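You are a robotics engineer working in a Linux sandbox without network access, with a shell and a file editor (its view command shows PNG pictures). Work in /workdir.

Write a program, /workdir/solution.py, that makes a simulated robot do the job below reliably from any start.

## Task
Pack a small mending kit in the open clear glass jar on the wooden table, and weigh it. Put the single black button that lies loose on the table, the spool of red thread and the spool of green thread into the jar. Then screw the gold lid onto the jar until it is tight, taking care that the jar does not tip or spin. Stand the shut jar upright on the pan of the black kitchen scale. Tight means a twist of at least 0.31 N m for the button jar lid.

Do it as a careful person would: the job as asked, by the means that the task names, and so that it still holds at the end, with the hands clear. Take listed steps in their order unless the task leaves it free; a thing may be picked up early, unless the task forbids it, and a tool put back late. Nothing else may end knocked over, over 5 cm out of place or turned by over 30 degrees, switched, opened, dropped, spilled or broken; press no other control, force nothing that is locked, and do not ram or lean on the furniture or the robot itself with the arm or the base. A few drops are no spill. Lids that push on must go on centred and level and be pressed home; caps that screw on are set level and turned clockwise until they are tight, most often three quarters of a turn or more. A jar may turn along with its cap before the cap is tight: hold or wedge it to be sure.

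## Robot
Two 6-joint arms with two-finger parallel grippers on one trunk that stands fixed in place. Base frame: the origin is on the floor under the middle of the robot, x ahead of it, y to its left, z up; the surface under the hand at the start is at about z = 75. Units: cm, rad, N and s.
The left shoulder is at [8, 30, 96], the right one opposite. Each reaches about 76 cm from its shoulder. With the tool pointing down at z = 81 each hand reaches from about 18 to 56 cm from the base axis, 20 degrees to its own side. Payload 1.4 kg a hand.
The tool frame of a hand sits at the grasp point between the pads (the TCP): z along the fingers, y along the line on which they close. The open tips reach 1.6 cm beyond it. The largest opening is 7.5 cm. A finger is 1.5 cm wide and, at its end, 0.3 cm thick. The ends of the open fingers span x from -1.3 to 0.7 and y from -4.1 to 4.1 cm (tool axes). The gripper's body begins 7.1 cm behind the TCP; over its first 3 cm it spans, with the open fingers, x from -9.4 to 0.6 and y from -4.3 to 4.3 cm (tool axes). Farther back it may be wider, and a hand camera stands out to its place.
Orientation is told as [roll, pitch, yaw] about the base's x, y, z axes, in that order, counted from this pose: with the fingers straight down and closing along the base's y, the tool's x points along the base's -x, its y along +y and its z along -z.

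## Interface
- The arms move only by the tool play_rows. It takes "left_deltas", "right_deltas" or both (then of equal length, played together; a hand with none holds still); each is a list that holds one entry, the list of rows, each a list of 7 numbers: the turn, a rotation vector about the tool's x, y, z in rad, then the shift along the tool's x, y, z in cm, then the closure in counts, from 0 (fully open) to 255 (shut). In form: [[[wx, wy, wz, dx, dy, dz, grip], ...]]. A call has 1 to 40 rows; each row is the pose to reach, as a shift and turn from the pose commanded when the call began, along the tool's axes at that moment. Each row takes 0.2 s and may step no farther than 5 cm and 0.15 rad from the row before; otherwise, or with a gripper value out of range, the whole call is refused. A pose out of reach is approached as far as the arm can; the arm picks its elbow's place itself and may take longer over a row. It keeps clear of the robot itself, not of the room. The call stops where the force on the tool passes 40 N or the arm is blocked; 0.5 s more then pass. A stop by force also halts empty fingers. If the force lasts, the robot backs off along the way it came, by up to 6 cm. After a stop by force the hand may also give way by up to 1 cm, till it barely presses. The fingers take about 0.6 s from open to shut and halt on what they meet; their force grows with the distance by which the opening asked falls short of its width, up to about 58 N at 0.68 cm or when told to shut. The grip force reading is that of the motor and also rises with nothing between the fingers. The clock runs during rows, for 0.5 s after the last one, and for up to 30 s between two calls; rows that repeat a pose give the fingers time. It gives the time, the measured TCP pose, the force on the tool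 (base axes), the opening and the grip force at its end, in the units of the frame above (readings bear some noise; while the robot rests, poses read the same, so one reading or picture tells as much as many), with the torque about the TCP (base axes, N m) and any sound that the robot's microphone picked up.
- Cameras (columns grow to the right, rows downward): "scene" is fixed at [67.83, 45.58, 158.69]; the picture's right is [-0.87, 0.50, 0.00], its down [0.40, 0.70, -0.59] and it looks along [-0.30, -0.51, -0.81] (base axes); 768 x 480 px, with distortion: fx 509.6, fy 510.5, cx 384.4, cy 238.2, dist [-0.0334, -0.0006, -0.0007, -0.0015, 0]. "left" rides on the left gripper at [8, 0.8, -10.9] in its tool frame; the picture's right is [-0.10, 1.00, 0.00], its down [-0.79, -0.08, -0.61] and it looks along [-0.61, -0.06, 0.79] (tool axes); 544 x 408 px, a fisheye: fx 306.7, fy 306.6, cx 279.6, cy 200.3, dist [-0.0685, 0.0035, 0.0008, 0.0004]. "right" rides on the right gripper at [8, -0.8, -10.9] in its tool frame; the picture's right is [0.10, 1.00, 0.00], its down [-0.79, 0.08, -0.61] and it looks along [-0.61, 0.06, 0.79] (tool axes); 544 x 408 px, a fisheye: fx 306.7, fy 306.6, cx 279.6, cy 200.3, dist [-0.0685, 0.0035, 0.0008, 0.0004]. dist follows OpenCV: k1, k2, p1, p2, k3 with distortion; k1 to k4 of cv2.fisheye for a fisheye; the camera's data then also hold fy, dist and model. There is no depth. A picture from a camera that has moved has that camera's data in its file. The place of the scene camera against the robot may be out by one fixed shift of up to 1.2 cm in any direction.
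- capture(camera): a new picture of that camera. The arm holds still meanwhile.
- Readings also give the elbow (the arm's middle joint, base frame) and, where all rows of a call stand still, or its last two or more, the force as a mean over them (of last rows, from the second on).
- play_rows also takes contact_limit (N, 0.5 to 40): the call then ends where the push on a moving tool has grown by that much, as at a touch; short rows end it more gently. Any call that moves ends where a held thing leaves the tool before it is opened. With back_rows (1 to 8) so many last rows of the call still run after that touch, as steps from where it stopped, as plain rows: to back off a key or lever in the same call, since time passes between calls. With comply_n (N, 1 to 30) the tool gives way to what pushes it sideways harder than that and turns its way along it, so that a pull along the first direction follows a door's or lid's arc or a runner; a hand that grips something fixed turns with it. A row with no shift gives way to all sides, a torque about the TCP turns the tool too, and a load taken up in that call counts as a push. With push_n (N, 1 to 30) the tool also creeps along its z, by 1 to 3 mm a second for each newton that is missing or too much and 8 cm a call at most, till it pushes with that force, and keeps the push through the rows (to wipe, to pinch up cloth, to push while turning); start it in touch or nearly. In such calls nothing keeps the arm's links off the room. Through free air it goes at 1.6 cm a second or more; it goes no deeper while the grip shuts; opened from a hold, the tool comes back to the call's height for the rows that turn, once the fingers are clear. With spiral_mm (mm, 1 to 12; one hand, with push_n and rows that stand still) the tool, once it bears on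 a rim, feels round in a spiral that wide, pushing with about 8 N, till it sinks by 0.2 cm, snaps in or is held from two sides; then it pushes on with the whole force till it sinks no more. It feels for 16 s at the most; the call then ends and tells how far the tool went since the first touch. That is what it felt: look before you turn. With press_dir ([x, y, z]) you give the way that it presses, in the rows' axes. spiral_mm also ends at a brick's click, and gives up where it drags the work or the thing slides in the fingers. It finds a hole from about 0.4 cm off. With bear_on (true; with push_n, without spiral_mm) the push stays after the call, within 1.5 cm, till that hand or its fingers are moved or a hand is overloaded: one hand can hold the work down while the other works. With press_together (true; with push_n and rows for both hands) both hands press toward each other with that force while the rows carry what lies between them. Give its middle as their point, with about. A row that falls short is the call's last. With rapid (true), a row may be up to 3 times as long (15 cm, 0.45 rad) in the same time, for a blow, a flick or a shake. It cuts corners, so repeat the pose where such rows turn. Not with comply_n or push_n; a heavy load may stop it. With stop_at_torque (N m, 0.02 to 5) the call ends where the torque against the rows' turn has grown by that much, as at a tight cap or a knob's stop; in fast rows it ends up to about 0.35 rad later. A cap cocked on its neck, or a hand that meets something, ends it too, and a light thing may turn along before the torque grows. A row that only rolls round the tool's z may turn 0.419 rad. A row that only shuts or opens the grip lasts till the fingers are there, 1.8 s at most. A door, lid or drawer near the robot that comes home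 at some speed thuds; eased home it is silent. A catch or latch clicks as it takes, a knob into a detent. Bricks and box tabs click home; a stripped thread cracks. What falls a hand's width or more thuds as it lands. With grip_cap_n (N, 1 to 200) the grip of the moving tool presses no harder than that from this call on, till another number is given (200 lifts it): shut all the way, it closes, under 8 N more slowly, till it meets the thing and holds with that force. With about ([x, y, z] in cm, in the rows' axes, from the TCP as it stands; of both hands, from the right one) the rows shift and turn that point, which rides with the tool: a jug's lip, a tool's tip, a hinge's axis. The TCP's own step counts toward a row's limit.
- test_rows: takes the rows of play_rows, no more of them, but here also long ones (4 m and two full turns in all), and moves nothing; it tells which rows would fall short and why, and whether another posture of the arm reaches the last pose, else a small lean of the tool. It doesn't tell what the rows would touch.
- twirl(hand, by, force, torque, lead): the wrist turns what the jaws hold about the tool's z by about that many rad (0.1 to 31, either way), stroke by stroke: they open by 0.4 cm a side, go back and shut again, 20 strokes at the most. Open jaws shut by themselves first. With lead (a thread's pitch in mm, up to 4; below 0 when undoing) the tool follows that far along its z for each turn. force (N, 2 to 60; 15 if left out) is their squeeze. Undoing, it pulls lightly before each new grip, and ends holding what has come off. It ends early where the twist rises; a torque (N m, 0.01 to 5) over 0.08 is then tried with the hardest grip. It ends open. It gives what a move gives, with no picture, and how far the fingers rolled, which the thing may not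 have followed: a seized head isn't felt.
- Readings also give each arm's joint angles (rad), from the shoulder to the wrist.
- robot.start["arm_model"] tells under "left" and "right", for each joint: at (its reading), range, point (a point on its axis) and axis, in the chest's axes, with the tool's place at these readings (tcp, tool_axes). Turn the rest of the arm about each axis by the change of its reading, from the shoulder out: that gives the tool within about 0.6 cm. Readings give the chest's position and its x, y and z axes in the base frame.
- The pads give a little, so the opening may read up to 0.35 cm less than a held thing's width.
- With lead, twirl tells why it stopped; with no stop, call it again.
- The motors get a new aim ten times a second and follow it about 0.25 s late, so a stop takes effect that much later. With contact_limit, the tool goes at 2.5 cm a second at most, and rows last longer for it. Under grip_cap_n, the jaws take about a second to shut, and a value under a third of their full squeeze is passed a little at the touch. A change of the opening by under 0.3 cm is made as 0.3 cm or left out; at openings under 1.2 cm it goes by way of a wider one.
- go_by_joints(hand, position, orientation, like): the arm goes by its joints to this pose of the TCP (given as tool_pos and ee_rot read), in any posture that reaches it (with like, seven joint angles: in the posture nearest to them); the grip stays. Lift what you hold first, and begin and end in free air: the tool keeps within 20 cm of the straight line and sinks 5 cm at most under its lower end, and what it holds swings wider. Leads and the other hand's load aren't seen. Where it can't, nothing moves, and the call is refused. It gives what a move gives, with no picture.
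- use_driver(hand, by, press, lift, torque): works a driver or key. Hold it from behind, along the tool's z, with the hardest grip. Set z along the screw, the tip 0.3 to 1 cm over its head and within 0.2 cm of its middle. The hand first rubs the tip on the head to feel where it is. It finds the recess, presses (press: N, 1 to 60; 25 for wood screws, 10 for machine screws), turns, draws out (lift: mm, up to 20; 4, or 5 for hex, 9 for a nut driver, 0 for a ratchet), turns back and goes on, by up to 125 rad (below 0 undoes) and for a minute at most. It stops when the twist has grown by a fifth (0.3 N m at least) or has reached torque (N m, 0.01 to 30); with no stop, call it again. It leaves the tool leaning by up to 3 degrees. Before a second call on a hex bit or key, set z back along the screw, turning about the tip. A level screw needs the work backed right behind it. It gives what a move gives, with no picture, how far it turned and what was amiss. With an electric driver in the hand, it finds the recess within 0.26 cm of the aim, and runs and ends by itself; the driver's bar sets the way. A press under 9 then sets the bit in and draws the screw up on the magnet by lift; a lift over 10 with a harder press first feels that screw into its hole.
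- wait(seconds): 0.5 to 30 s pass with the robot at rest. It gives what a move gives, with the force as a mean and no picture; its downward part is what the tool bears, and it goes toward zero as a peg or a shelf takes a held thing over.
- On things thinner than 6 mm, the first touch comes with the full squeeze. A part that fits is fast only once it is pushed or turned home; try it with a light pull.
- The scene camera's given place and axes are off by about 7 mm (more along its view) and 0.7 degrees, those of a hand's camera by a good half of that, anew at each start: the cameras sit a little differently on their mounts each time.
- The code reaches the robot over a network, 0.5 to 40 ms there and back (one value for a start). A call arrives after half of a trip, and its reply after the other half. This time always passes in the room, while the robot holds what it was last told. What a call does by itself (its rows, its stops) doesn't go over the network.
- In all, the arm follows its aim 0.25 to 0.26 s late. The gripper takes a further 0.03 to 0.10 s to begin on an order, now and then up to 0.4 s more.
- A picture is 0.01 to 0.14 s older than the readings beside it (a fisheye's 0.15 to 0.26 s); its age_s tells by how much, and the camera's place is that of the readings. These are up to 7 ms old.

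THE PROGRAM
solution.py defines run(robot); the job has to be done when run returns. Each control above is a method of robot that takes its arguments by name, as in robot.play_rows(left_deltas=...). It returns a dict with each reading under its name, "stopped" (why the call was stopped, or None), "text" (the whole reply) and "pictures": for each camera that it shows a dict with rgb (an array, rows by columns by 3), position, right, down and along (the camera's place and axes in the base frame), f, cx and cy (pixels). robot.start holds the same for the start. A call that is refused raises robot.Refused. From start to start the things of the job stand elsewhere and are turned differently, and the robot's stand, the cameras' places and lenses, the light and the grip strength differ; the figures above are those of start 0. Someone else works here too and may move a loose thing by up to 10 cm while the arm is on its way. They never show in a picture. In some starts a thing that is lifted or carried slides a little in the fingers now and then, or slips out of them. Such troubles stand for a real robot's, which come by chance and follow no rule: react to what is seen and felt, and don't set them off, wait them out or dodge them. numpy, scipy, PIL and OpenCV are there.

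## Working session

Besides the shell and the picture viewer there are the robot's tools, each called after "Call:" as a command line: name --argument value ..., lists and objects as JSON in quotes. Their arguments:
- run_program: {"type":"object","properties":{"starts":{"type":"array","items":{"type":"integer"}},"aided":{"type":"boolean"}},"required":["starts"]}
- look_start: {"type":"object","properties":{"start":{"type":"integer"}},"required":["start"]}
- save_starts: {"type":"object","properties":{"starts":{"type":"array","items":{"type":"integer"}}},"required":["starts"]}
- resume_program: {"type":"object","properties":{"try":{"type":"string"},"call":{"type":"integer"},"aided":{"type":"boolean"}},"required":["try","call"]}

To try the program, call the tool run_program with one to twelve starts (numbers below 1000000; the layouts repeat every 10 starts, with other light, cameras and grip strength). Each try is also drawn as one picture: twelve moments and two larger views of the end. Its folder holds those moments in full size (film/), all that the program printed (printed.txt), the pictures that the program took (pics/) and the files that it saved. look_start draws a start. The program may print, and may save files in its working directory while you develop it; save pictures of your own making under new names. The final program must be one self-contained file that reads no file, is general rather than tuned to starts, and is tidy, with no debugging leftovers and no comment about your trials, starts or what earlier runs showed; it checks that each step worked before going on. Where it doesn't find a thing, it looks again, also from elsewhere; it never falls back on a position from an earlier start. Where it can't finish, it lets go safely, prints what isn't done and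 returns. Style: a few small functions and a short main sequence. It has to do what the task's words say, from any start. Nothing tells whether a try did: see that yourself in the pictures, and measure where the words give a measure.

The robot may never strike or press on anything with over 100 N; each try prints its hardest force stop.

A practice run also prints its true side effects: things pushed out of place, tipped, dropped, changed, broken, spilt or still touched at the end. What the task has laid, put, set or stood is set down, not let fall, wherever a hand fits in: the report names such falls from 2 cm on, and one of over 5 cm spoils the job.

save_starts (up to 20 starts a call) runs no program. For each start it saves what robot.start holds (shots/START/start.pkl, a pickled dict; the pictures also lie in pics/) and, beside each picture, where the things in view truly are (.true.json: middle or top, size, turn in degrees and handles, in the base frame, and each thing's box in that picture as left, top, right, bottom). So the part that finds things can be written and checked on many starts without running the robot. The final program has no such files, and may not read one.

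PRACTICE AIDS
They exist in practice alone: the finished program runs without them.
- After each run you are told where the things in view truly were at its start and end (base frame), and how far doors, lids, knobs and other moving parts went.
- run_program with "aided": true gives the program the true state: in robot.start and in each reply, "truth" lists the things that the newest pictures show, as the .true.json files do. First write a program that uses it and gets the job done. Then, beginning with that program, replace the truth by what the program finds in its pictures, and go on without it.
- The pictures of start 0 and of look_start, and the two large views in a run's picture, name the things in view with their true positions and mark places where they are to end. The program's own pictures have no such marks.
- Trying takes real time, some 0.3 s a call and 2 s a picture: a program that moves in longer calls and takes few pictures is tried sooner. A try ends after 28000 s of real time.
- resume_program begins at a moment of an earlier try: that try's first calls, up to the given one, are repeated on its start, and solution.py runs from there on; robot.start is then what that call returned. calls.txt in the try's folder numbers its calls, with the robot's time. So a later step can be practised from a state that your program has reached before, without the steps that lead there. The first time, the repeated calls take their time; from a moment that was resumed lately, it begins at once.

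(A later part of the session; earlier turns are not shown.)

View /workdir/v/a.png

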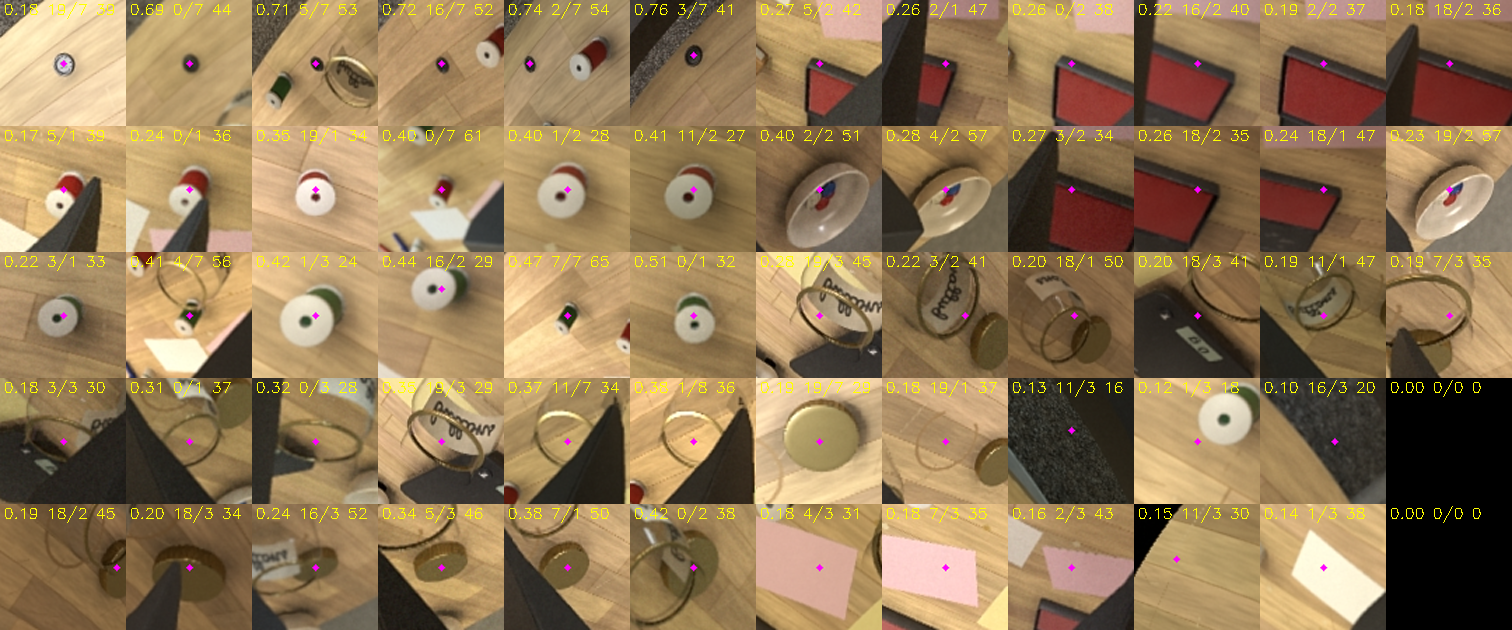

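```bash
cd /workdir && ls -la . src && cat src/a_head.py src/b_view.py
```

```text
.:
total 152
drwxr-xr-x  8 agent agent  4096 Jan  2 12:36 .
drwxr-xr-x 22 root  root   4096 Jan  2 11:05 ..
-rw-r--r--  1 agent agent  3071 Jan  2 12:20 collect.py
-rw-r--r--  1 agent agent   393 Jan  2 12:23 data.py
-rw-r--r--  1 agent agent  2045 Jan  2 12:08 dev.py
-rw-r--r--  1 agent agent  1776 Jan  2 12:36 ev.py
-rw-r--r--  1 agent agent  1434 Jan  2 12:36 ev2.py
-rw-r--r--  1 agent agent  1249 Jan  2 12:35 ev3.py
-rw-r--r--  1 agent agent  1104 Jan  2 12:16 geo.py
-rw-r--r--  1 agent agent  1352 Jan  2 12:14 kin.py
-rw-r--r--  1 agent agent   800 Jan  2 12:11 mont.py
-rw-r--r--  1 agent agent  1565 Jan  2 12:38 o1.txt
drwxr-xr-x  2 agent agent  4096 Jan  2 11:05 pics
-rw-r--r--  1 agent agent 22893 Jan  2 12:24 reg.pkl
drwxr-xr-x 15 agent agent  4096 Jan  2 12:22 runs
drwxr-xr-x 22 agent agent  4096 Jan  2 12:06 shots
-rw-r--r--  1 agent agent  7403 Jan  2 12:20 solution.py
drwxr-xr-x  2 agent agent  4096 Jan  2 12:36 src
drwxr-xr-x  3 agent agent  4096 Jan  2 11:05 start0
-rw-r--r--  1 agent agent   665 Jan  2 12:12 t1.py
-rw-r--r--  1 agent agent  1464 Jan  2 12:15 t2.py
-rw-r--r--  1 agent agent   706 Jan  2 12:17 t3.py
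-rw-r--r--  1 agent agent   420 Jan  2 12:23 t4.py
-rw-r--r--  1 agent agent  1397 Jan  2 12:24 t5.py
-rw-r--r--  1 agent agent  1676 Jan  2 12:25 t6.py
-rw-r--r--  1 agent agent  1305 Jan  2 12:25 t7.py
-rw-r--r--  1 agent agent  1264 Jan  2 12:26 t8.py
-rw-r--r--  1 agent agent   960 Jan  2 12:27 t9.py
drwxr-xr-x  2 agent agent  4096 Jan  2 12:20 v
-rw-r--r--  1 agent agent  4323 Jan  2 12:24 vis.py

src:
total 32
drwxr-xr-x 2 agent agent 4096 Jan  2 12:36 .
drwxr-xr-x 8 agent agent 4096 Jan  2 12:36 ..
-rw-r--r-- 1 agent agent 1625 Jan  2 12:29 a_head.py
-rw-r--r-- 1 agent agent 6220 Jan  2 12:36 b_view.py
-rw-r--r-- 1 agent agent 6928 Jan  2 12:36 c_find.py
-rw-r--r-- 1 agent agent 1062 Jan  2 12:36 d_shape.py
"""Packs the button and the two spools into the jar, screws the lid on and stands the jar on the scale.

The arms' readings are off by centimetres and degrees, so every picture from a hand is matched to
the grain of the table as the scene camera sees it. That tells where the hand truly is, and things
are then found in the pictures by their known shapes. Lengths are in cm and angles in degrees.
"""
import cv2
import numpy as np
from scipy.optimize import minimize
from scipy.spatial.transform import Rotation

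TABLE = 75.0
UP = np.array([0.0, 0.0, 1.0])
RING_RADIUS, RING_HEIGHT = 2.845, 8.2  # the gold collar under the jar's neck
JAR_RADIUS, JAR_HEIGHT = 3.6, 9.8
LID_RADIUS, LID_HEIGHT = 3.05, 1.5
SPOOL_RADIUS, SPOOL_HEIGHT = 1.4, 4.3
SCALE_HEIGHT = 1.8


class Failed(Exception):
    """A step could not be done."""


def flat(heading):
    """The level unit vector, or vectors, of a heading."""
    angle = np.radians(heading)
    return np.stack([np.cos(angle), np.sin(angle), 0 * angle], -1)


def circle(count):
    return flat(np.arange(count) * 360 / count)


def unit(vectors):
    return vectors / np.linalg.norm(vectors, axis=-1, keepdims=True)


def turn(vector):
    return Rotation.from_rotvec(vector).as_matrix()


def grid(centre, reach, step):
    """Points on a level square about the centre."""
    ticks = np.arange(-reach, reach + 1e-6, step)
    return centre + np.stack(np.meshgrid(ticks, ticks, [0.0], indexing="ij"), -1)[:, :, 0]


def blur(image, sigma):
    return cv2.GaussianBlur(image, (0, 0), sigma)


def ramp(value, zero, one):
    return np.clip((value - zero) / (one - zero), 0, 1)


# ---------------------------------------------------------------- pictures

class View:
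    """A picture and its camera. Colours are brightness, warmth and greenness, counted from the wood's."""

    def __init__(self, picture, position=None, axes=None):
        self.picture = picture
        self.position = np.array(picture["position"], float) if position is None else position
        self.axes = camera_axes(picture) if axes is None else axes
        red, green, blue = blur(np.log(picture["rgb"].astype(np.float32) + 4), 0.6).transpose(2, 0, 1)
        self.image = np.dstack([(red + green + blue) / 3, red - blue, green - (red + blue) / 2])
        table = self.colours(grid(np.array([40.0, 0.0, TABLE]), 24, 0.5)).reshape(-1, 3)
        table = table[(table[:, 0] > 3.4) & (table[:, 1] > 0.25)]
        self.image -= np.median(table, 0) if len(table) > 50 else np.array([4.9, 0.65, 0.07], np.float32)
        wood = (abs(blur(self.image, 0.8)) < [0.6, 0.22, 0.07]).all(-1).astype(np.float32)
        self.wood = np.dstack([self.image[..., 0], cv2.erode(wood, np.ones((5, 5)), borderValue=0)])

    def hide(self, parts):
        """Blanks what lies behind these convex parts, each given by points on it."""
        hidden = np.zeros(self.image.shape[:2], np.uint8)
        for points in parts:
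            pixels = project(self.picture, (points - self.position) @ self.axes)
            cv2.fillConvexPoly(hidden, cv2.convexHull(pixels.astype(np.int32)), 1)
        self.image[cv2.dilate(hidden, np.ones((5, 5))) > 0] = np.nan

    def colours(self, points, image=None):
        """What the picture shows at these points; NaN outside it."""
        pixels = project(self.picture, (points - self.position) @ self.axes).astype(np.float32)
        pixels = pixels.reshape(len(points), -1, 2)
        found = cv2.remap(self.image if image is None else image, pixels, None, cv2.INTER_LINEAR,
                          borderValue=(np.nan,) * 3)
        return found.reshape(points.shape[:-1] + (-1,))

    def grain(self, points):
        """The wood's fine pattern on a grid of table points, and where bare wood is seen."""
        seen = np.nan_to_num(self.colours(points, self.wood))
        bare = (seen[..., 1] > 0.99).astype(np.float32)

        def smooth(values, sigma):
            return blur(values * bare, sigma) / (blur(bare, sigma) + 1e-6)

        band = smooth(seen[..., 0], 1) - smooth(seen[..., 0], 4)
        return bare * band / np.sqrt(smooth(band ** 2, 8) + 0.005 ** 2), bare

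    def register(self, scene):
        """Moves this camera till its grain lies on the scene camera's; tells whether that worked."""
        middle = self.position + self.axes[:, 2] * 20 * np.sqrt(1 + self.axes[2, 2])
        middle[2] = TABLE
        points = grid(middle, 24, 0.3)
        fit = cv2.matchTemplate(np.pad(scene.grain(points)[0], 17), self.grain(points)[0], cv2.TM_CCORR)
        self.position = self.position + 0.3 * np.append(np.array(np.unravel_index(fit.argmax(), fit.shape)) - 17, 0)
        for step in (0.5, 0.28, 0.16):
            points = grid(middle, 24, step)
            wanted, known = scene.grain(points)
            for _ in range(10):
                seen, bare = self.grain(points)
                both = cv2.erode(bare * known, np.ones((3, 3)))
                use = both > 0
                if use.sum() * step ** 2 < 100:
                    return False
                weight = 1 / (0.15 + blur((seen - wanted) ** 2 * both, 3) / (blur(both, 3) + 1e-6))[use] ** 2
                rays = points[use] - self.position
                slope = np.stack(np.gradient((seen + wanted) / 2, step), -1)[use]
                slope = np.column_stack([slope, -(slope * rays[:, :2]).sum(1) / rays[:, 2]])
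                jacobian = np.hstack([slope, np.cross(rays, slope)])
                normal = (jacobian.T * weight) @ jacobian + np.diag([10] * 3 + [4000] * 3)
                change = 1.5 * np.linalg.solve(normal, jacobian.T @ (weight * (seen - wanted)[use]))
                self.position, self.axes = self.position + change[:3], turn(change[3:]) @ self.axes
        self.match = np.corrcoef(seen[use], wanted[use])[0, 1]
        return self.match > 0.55


def camera_axes(picture):
    return Rotation.from_matrix(np.column_stack([picture[key] for key in ("right", "down", "along")])).as_matrix()


def project(picture, points):
    """The pixels of points that are given in the camera's own axes."""
    k, across = picture["dist"], points[..., :2]
    if picture["model"] == "fisheye":
        radius = np.linalg.norm(across, axis=-1, keepdims=True) + 1e-9
        angle = np.arctan2(radius, points[..., 2:])
        across = across / radius * angle * np.polyval([k[3], k[2], k[1], k[0], 1], angle ** 2)
    else:
        across = across / np.maximum(points[..., 2:], 1e-3)
        square = np.minimum((across ** 2).sum(-1, keepdims=True), 2)
        skew = np.array([k[3], k[2]])
        across = across * (np.polyval([k[4], k[1], k[0], 1], square) + 2 * (across @ skew)[..., None]) + square * skew
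    return across * [picture["f"], picture["fy"]] + [picture["cx"], picture["cy"]]


def camera_mount(pictures, mount, axes):
    """Where a hand's camera truly sits in the tool frame, from the open fingertips in its pictures."""
    tips = np.array([[0.58, -3.88, 1.1], [0.58, 3.88, 1.1]])
    light = np.max([picture["rgb"].mean(-1) for picture in pictures], 0)
    seen = []
    for column, row in np.round(project(pictures[0], (tips - mount) @ axes)).astype(int):
        patch = cv2.resize(light[row - 25:row + 45, column - 30:column + 30], None, fx=5, fy=5,
                           interpolation=cv2.INTER_CUBIC)
        dark = (patch < np.percentile(patch, [5, 60]).mean()).astype(np.uint8)
        _, labels, stats, _ = cv2.connectedComponentsWithStats(dark)
        rows, columns = np.nonzero(labels == 1 + stats[1:, cv2.CC_STAT_AREA].argmax())
        end = rows < rows.min() + 25
        seen.append([column - 30.4 + columns[end].mean() / 5, row - 25.4 + rows[end].mean() / 5])
    fit = minimize(lambda place: ((project(pictures[0], (tips - place) @ axes) - seen) ** 2).sum(), mount)
    return fit.x if fit.fun < 16 and np.linalg.norm(fit.x - mount) < 2.2 else None
```

```bash
cd /workdir && cat src/c_find.py src/d_shape.py && cat kin.py geo.py
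```

```text
# ---------------------------------------------------------------- finding things
# A score tells for each of many places, from 0 to 1, how much the thing seems to be there.

def contrast(colours):
    return np.linalg.norm(colours * [1, 1, 4], axis=-1)


def mean(values):
    """The mean over a thing's sample points; those outside the picture count as nothing."""
    return np.nan_to_num(values).reshape(len(values), -1).mean(1)


def around(view, places, radius, count=24):
    return view.colours(places[:, None] + radius * circle(count))


def closed(values):
    """The mean over the weaker half of an outline, so that an open one counts little."""
    return np.sort(np.nan_to_num(values), axis=1)[:, :values.shape[1] // 2].mean(1)


def neutral(colours):
    """How surely a colour is white, grey or black."""
    return ramp(abs(colours[..., 1] + 0.3), 0.38, 0.22) * ramp(abs(colours[..., 2] + 0.05), 0.16, 0.08)


def gold(colours):
    """How surely a colour is gold, or its glare."""
    return np.maximum(ramp(colours[..., 2], 0.0, 0.05) * ramp(colours[..., 1], -0.3, -0.1), ramp(colours[..., 0], 0.15, 0.3))


def button_score(view, places, _heading):
    core, inside, outside = (around(view, places, radius, 16) for radius in (0.4, 0.8, 1.4))
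    step = outside - inside
    edge = np.tanh(step[..., 0] + step[..., 1]).clip(0) * ramp(outside[..., 0], -1.0, -0.6)
    return closed(edge) * mean(neutral(core) * ramp(core[..., 0], 0.1, -0.2))


def ring_score(view, places, _heading):
    width = max(0.3, np.linalg.norm(view.position - places.mean(0)) * 2.5 / view.picture["f"])
    inner, ring, outer = (around(view, places, RING_RADIUS + shift, 48) for shift in (-width, 0, width))
    ridge = contrast(ring - (inner + outer) / 2) - contrast(inner - outer) / 2
    return mean(np.tanh(ridge / 0.35).clip(-0.2) * ramp(np.maximum(inner, outer)[..., 0], -1.1, -0.7))


def lid_score(view, places, _heading):
    core, inside, outside = (around(view, places, radius, 48) for radius in (2.1, LID_RADIUS - 0.35, LID_RADIUS + 0.25))
    edge = np.tanh((contrast(inside - outside) - contrast(inside - core)) / 0.4).clip(0)
    return mean(gold(core)) * (closed(edge) + mean(edge)) / 2


def spool_score(thread):
    """The score of a spool with such thread: upright if the heading is None, else lying along it."""
    def score(view, places, heading):
        axis = UP if heading is None else flat(heading)
        sight = unit(view.position - places)
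        side = unit(np.cross(axis, sight))
        frame = np.stack([np.broadcast_to(axis, side.shape) * np.sign(sight @ axis + 1e-9)[:, None],
                          side, np.cross(side, axis)], 1)

        def at(points):
            return view.colours(places[:, None] + np.array(points) @ frame)

        band = thread(at([(a, 1.2 * np.sin(b), 1.2 * np.cos(b)) for a in (-1.5, -0.7, 0.1) for b in (-0.7, 0, 0.7)]))
        beside = thread(at([(a, b, 0) for a in (-1.2, 0, 1.2) for b in (-1.65, 1.65)] + [(-2.5, 0, 1.4)]))
        face, past = (at([(2.13, *(radius * way[:2])) for way in circle(16)]) for radius in (1.05, 1.65))
        white = neutral(face) * ramp(face[..., 0], -0.7, -0.3)
        edge = mean(np.tanh(contrast(face - past) / 0.5) * white)
        return np.sqrt(mean(band)) * (1 - mean(beside)) * (0.15 + 0.85 * edge)
    return score


def red_thread(colours):
    return ramp(colours[..., 2], -0.15, -0.3) * ramp(colours[..., 1], 0.3, 0.6)


def green_thread(colours):
    return ramp(colours[..., 2], 0.18, 0.32) * ramp(colours[..., 1], -0.7, -0.5)


def scale_score(view, places, heading):
    """The place is the middle of the scale's top; the heading leads from its display to its pan."""
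    def at(points):
        return view.colours(places[:, None] + np.array(points) @ flat(np.array([heading, heading + 90])))

    def outline(length, width):
        return at([(a * length, b) for a in (-1, 1) for b in (-6, -4, 4, 6)]
                  + [(a, b * width) for a in (-8, -4, 0, 4, 8) for b in (-1, 1)])

    inside, outside = outline(10.4, 7.9), outline(11.8, 9.3)
    display = at([(-8.6, b) for b in (-2.4, -1.8, 1.8, 2.4)]) - at([(-6.2, b) for b in (-2.4, -1.8, 1.8, 2.4)])
    edge = mean(neutral(inside) * np.tanh((outside - inside)[..., 1] / 0.4).clip(0))
    return edge * (0.6 + 0.4 * mean(ramp(display[..., 0], 0.05, 0.25)))


class Thing:
    """Something to look for. Its poses are pairs of a heading and the height of its place over the table."""

    def __init__(self, name, score, least, step, poses):
        self.name, self.score, self.least, self.step, self.poses = name, score, least, step, poses
        self.place = self.heading = None

    def best(self, view, centre, reach):
        """The best score near the centre, with its place and heading."""
        found = []
        for heading, height in self.poses:
            places = grid(np.append(centre[:2], TABLE + height), reach, self.step).reshape(-1, 3)
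            scores = np.concatenate([self.score(view, part, heading) for part in np.array_split(places, 1 + len(places) // 4000)])
            found += [(scores[index], places[index], heading) for index in scores.argsort()[-4:]]
        found = sorted(found, key=lambda entry: -entry[0])[:6]
        return max((self.refine(view, place, heading) for _, place, heading in found), key=lambda entry: entry[0])

    def refine(self, view, place, heading):
        for step in self.step * np.array([1 / 3, 1 / 9, 1 / 27]):
            places = grid(place, 3 * step, step).reshape(-1, 3)
            headings = [None] if heading is None else heading + np.array([0, -1, 1]) * 15 * step / self.step
            scores = np.array([self.score(view, places, other) for other in headings])
            row, column = np.unravel_index(scores.argmax(), scores.shape)
            place, heading = places[column], headings[row]
        return scores.max(), place, heading

    def find(self, view, centre, reach):
        """Looks for the thing about the centre and notes where it is; tells whether it was seen."""
        score, place, heading = self.best(view, centre, reach)
        if score >= self.least:
            self.place, self.heading = place, heading
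        return score >= self.least


def spool(colour, thread):
    poses = [(None, SPOOL_HEIGHT / 2)] + [(heading, SPOOL_RADIUS) for heading in np.arange(0.0, 180, 30)]
    return Thing(f"the spool of {colour} thread", spool_score(thread), 0.45, 0.5, poses)


def things():
    return dict(button=Thing("the button", button_score, 0.4, 0.35, [(None, 0.35)]),
                red=spool("red", red_thread), green=spool("green", green_thread),
                jar=Thing("the jar", ring_score, 0.25, 0.25, [(None, RING_HEIGHT)]),
                lid=Thing("the lid", lid_score, 0.3, 0.35, [(None, LID_HEIGHT - 0.05)]),
                scale=Thing("the scale", scale_score, 0.5, 1.2, [(heading, SCALE_HEIGHT) for heading in np.arange(0.0, 360, 15)]))


# ---------------------------------------------------------------- the hands

def block(xs, ys, zs):
    return np.stack(np.meshgrid(*(np.linspace(low, high, 2 + int(high - low)) for low, high in (xs, ys, zs))), -1).reshape(-1, 3)


def gripper_parts(width):
    """Points on the two fingers, on their rail and on the camera, in the tool frame."""
    finger = []
    for z in np.linspace(1.6, -6, 12):
        back = np.interp(z, [-5.1, -4.3, -2.9, -0.8, 1.6], [-9.4, -7, -5, -3, -0.8])
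        finger.append(block((back, 0.7), (width / 2, width / 2 + min(2.4, 0.8 - 0.32 * z)), (z, z)))
    finger = np.vstack(finger)
    return finger, finger * [1, -1, 1], block((-9.4, 0.3), (-4.6, 4.6), (-10, -6)), block((7, 9.8), (-2, 2), (-12.8, -10))


def aim(heading, tilt):
    """Tool axes that close level and lean the fingers from straight down toward the heading.

    The camera is then under the hand; with the heading turned round and a tilt below 0 it is on top.
    """
    return Rotation.from_euler("ZY", [heading, 180 - tilt], degrees=True).as_matrix()


import numpy as np, pickle
from scipy.spatial.transform import Rotation as Rot
from scipy.optimize import least_squares
J6=[0,1,3,4,5,6]
class Arm:
    def __init__(s, m):
        s.at=np.array(m['at'])[J6]; s.pt=np.array(m['point'])[J6]+[0,0,96]; s.ax=np.array(m['axis'])[J6]; s.ax/=np.linalg.norm(s.ax,axis=1,keepdims=True)
        s.tcp=np.array(m['tcp'])+[0,0,96]; u,_,vt=np.linalg.svd(np.array(m['tool_axes']).T); s.R=u@vt; s.rng=np.array(m['range'])[J6]
    def frames(s,q):
        R=np.eye(3);t=np.zeros(3);out=[]
        for i in range(6):
            Ri=Rot.from_rotvec(s.ax[i]*(q[i]-s.at[i])).as_matrix()
            t=t+R@(s.pt[i]-Ri@s.pt[i]);R=R@Ri;out.append((R,t))
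        return out
    def fk(s,q):
        R,t=s.frames(q)[-1]
        return R@s.tcp+t,R@s.R
    def ik(s,p,R,q0=None):
        def f(q):
            a,b=s.fk(q); return np.r_[a-p,20*Rot.from_matrix(b@R.T).as_rotvec()]
        r=least_squares(f,s.at if q0 is None else np.clip(q0,s.rng[:,0]+.03,s.rng[:,1]-.03),bounds=(s.rng[:,0]+.02,s.rng[:,1]-.02))
        return r.x,np.linalg.norm(r.fun)
_m=pickle.load(open('/workdir/shots/0/start.pkl','rb'))['arm_model']
ARM={h:Arm(_m[h]) for h in _m}
DOWN=np.diag([-1.,1,-1])
def tool(az,tilt=0.,roll=0.):
    return Rot.from_euler('ZY',[az,-tilt],degrees=True).as_matrix()@DOWN@Rot.from_euler('z',roll,degrees=True).as_matrix()
from kin import *
from scipy.spatial import cKDTree
def box(x0,x1,y0,y1,z0,z1,d=0.4):
    g=np.meshgrid(*[np.linspace(a,b,max(2,int((b-a)/d)+1)) for a,b in ((x0,x1),(y0,y1),(z0,z1))],indexing='ij')
    P=np.stack(g,-1).reshape(-1,3); k=(P[:,0]==x0)|(P[:,0]==x1)|(P[:,1]==y0)|(P[:,1]==y1)|(P[:,2]==z0)|(P[:,2]==z1)
    return P[k]
def cloud(width,side):
    P=[]
    for z in np.arange(1.6,-6.1,-0.35):
        xl=np.interp(z,[-6,-5.1,-4.3,-2.9,-0.8,1.6],[-9.4,-9.4,-7,-5,-3,-0.8]); xr=np.interp(z,[-6,1.6],[0.8,0.5]); t=min(2.4,0.3+0.32*(1.6-z))
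        for s in(-1,1):
            for x in np.linspace(xl,xr,int((xr-xl)/0.35)+2):
                for y in (0,t/2,t): P.append([x,s*(width/2+y),z])
    P=[np.array(P),box(-9.4,0.3,-4.5,4.5,-8.2,-6),box(-9.2,-7,-1.6,1.6,-10.3,-8),box(-1.5,8,side*0.8-.4,side*0.8+.4,-11.6,-10.7),box(7.2,9.8,side*0.8-1.1,side*0.8+1.1,-12.8,-10.2)]
    a,z=np.meshgrid(np.linspace(0,6.28,30),np.arange(-20,-8,0.5)); P.append(np.column_stack([-4.4+2.9*np.cos(a.ravel()),2.9*np.sin(a.ravel()),z.ravel()]))
    return np.vstack(P)
def toolup(az,tilt): return tool(az+180,-tilt)
```

```bash
cd /workdir && cat collect.py && cat data.py mont.py dev.py && cat ev3.py
```

```text
from_vis = None
DOWN = np.diag([-1.0, 1.0, -1.0])
LOG = []
def tool(az,tilt=0.,roll=0.):
    return Rot.from_euler('ZY',[az,-tilt],degrees=True).as_matrix()@DOWN@Rot.from_euler('z',roll,degrees=True).as_matrix()
class Hand:
    def __init__(s, robot, name):
        s.robot, s.name, s.r, s.grip = robot, name, robot.start, 0
    def read(s): return np.array(s.r[s.name + '_tool_pos']), Rot.from_euler('xyz', s.r[s.name + '_ee_rot']).as_matrix() @ DOWN
    def move(s, p, R, hold=1):
        p0, R0 = s.read()
        d = R0.T @ (np.array(p, float) - p0); w = Rot.from_matrix(R0.T @ R).as_rotvec()
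        n = max(1, int(np.ceil(max(np.linalg.norm(d) / 4, np.linalg.norm(w) / 0.14))))
        rows = [[*map(float, w * min(1, i / n)), *map(float, d * min(1, i / n)), s.grip] for i in range(1, n + 1 + hold)]
        s.r = s.robot.play_rows(**{s.name + '_deltas': [rows]})
        x = [t for t in s.r['text'].split('\n') if not t.startswith(('left', 'right_', 'right j', 'chest', 't:', 'truth')) or 'reach' in t]
        if x or s.r['stopped']: print(s.name, 'short', s.r['stopped'])
    def shot(s, tag, cam=None):
        cam = cam or s.name
        r = s.robot.capture(camera=cam)
        LOG.append(dict(tag=tag, cam=cam, pic=dict(r['pictures'][cam]), r={k: v for k, v in s.r.items() if k not in ('pictures', 'truth')}, truth=r.get('truth')))
        return r
def run(robot):
    L, R = Hand(robot, 'left'), Hand(robot, 'right')
    L.move([22, 37, 99], tool(10, 20)); R.move([22, -37, 99], tool(-10, 20))
    T = R.shot('scene', 'scene')['truth']
    T = T['things'] if isinstance(T, dict) else T
    T = T + [t for t in (robot.start['truth']['things'] if isinstance(robot.start['truth'], dict) else robot.start['truth'])]
    def az(h, p): return np.degrees(np.arctan2(p[1] - (30 if h is L else -30), p[0] - 6))
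    def hover(h, p, z, back, tag, daz=0, tilt=0):
        a = az(h, p); u = np.array([np.cos(np.radians(a + daz)), np.sin(np.radians(a + daz))])
        q = np.array(p[:2]) + u * back
        if np.hypot(*(h.read()[0][:2] - q)) > 6:
            h.move([*h.read()[0][:2], 91], h.read()[1]); h.move([*q, 91], tool(a + daz, tilt))
        h.move([*q, z], tool(a + daz, tilt)); h.shot(tag)
    jar = [t for t in T if t['name'] == 'button jar'][0]['centre']
    R.move([36, -20, 98], tool(15)); R.shot('survey')
    R.move([46, -14, 93], tool(20)); R.shot('survey')
    seen = []
    for t in T:
        if t['name'] in ('button', 'thread spool') and t['centre'][1] < 15 and t['centre'] not in seen:
            seen.append(t['centre']); hover(R, t['centre'], 88.5, 0, t['name'], 0, 20 if len(seen) % 2 else 8)
    hover(R, jar, 91, 0, 'jar', 0, 20)
    R.move([30, -33, 95], tool(0, 10))
    L.move([36, 18, 98], tool(-20)); L.shot('survey')
    lid = [t for t in T if t['name'] == 'button jar lid'][0]['centre']
    hover(L, lid, 88.5, 0, 'lid', 0, 15)
    hover(L, jar, 90, 0, 'jar', 0, 30); hover(L, jar, 89, 0, 'jar', 0, 50)
    L.move([54, 15, 94], tool(-15, 20)); L.shot('scale')
    L.shot('scene2', 'scene')
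    pickle.dump(LOG, open('log.pkl', 'wb'))
from vis import *
import glob,re
from kin import *
np.set_printoptions(suppress=True,linewidth=200,precision=2)
def readpose(r,h): return np.array(r[h+'_tool_pos']),Rot.from_euler('xyz',r[h+'_ee_rot']).as_matrix()@DOWN
def load():
    D={}
    for f in sorted(glob.glob('runs/00[45]_start*/log.pkl')):
        D[int(re.search(r'start(\d+)',f).group(1))]=pickle.load(open(f,'rb'))
    return D
import cv2,numpy as np,sys
def mont(ims,cols,out,scale=1.0,labels=None):
    ims=[cv2.imread(i) if isinstance(i,str) else i.copy() for i in ims]
    H=max(i.shape[0] for i in ims);W=max(i.shape[1] for i in ims)
    T=[]
    for k,i in enumerate(ims):
        t=np.zeros((H,W,3),np.uint8);t[:i.shape[0],:i.shape[1]]=i
        t=cv2.resize(t,None,fx=scale,fy=scale,interpolation=cv2.INTER_AREA if scale<1 else cv2.INTER_CUBIC)
        if labels: cv2.putText(t,str(labels[k]),(3,14),0,0.5,(0,255,255),1)
        T.append(t)
    while len(T)%cols: T.append(np.zeros_like(T[0]))
    cv2.imwrite(out,np.vstack([np.hstack(T[k:k+cols]) for k in range(0,len(T),cols)]))
if __name__=='__main__':
    f=sys.argv[4:]
    mont(f,int(sys.argv[2]),sys.argv[1],float(sys.argv[3]),[x.split('/')[-1][:-4] for x in f])
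import numpy as np, pickle, time
from scipy.spatial.transform import Rotation as Rot
DOWN = np.diag([-1.0, 1.0, -1.0])
LOG = []
def rot(rpy): return Rot.from_euler('xyz', rpy).as_matrix() @ DOWN
def pose(r, h): return np.array(r[h + '_tool_pos']), rot(r[h + '_ee_rot'])
class Rig:
    def __init__(s, robot):
        s.robot = robot; s.r = robot.start
        s.cmd = {h: pose(s.r, h) for h in ('left', 'right')}
        s.grip = {'left': 0, 'right': 0}
    def call(s, name, tag='', **k):
        t = time.time()
        s.r = getattr(s.robot, name)(**k)
        LOG.append(dict(name=name, tag=tag, args=k, cmd=dict(s.cmd), wall=time.time() - t, r={a: b for a, b in s.r.items() if a != 'pictures'}))
        return s.r
    def shot(s, cam, tag=''):
        r = s.call('capture', tag, camera=cam)
        LOG[-1]['pic'] = dict(r['pictures'][cam])
        return LOG[-1]['pic']
    def rows(s, h, p, R, step=4.0, turn=0.14, hold=0, n=None):
        p0, R0 = s.cmd[h]
        d = R0.T @ (np.array(p, float) - p0); w = Rot.from_matrix(R0.T @ R).as_rotvec()
        n = n or max(1, int(np.ceil(max(np.linalg.norm(d) / step, np.linalg.norm(w) / turn))))
        return [[*map(float, w * min(1, i / n)), *map(float, d * min(1, i / n)), s.grip[h]] for i in range(1, n + 1 + hold)]
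    def go(s, h, p, R=None, step=4.0, turn=0.14, hold=0, grip=None, tag='', **k):
        R = s.cmd[h][1] if R is None else R
        if grip is not None: s.grip[h] = grip
        rows = s.rows(h, p, R, step, turn, hold)
        s.cmd[h] = (np.array(p, float), R)
        r = s.call('play_rows', tag, **{h + '_deltas': [rows]}, **k)
        s.show(h, tag)
        return r
    def show(s, h, tag=''):
        r = s.r; p, R = pose(r, h)
        print(f"{tag} {h} t={r['t']} pos={p} err={np.round(p - s.cmd[h][0], 2)} rerr={np.round(np.degrees(Rot.from_matrix(R @ s.cmd[h][1].T).as_rotvec()), 1)} F={r[h + '_force']} T={r[h + '_torque']} w={r[h + '_gripper_width']} ff={r[h + '_finger_force']} stop={r['stopped']}")
    def save(s): pickle.dump(LOG, open('log.pkl', 'wb'))
from ev import *
REG=pickle.load(open('reg.pkl','rb'))
S={}
def add(k,v): S.setdefault(k,[]).append(np.nanmean(v.reshape(-1,3),0))
for f in sorted(glob.glob('runs/00[45]_start*/log.pkl')):
    L=pickle.load(open(f,'rb')); s=int(re.search(r'start(\d+)',f).group(1)); T=sum([tl(l['truth']) for l in L],[])
    sc=View(L[0]['pic'])
    for i,l in enumerate(L):
        if l['tag'] not in('button','thread spool','lid'): continue
        v=View(l['pic'],*REG[s,i][:2]); p=np.array(l['r'][l['cam']+'_tool_pos'])
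        ks={'button':['button'],'lid':['lid'],'thread spool':['red','green']}[l['tag']]
        th=things(); 
        for k in ks: th[k].poses=th[k].poses[:1]
        (a,c,h),k=max(((th[k].best(v,p,4.5),k) for k in ks),key=lambda x:x[0][0])
        for n,w in(('hand',v),('scene',sc)):
            if k=='button': add(n+' button',around(w,c[None],0.6)); add(n+' button out',around(w,c[None],1.5))
            elif k=='lid': add(n+' lid',around(w,c[None],2.0))
            else:
                add(n+' flange',around(w,c[None]+[0,0,2.13],0.95)); d=w.position-c; d[2]=0; add(n+' '+k,w.colours(c[None,None]+unit(d)*1.2-[0,0,.4]))
for k in sorted(S): print(k,len(S[k]),'min',np.nanmin(S[k],0),'med',np.nanmedian(S[k],0),'max',np.nanmax(S[k],0))
```

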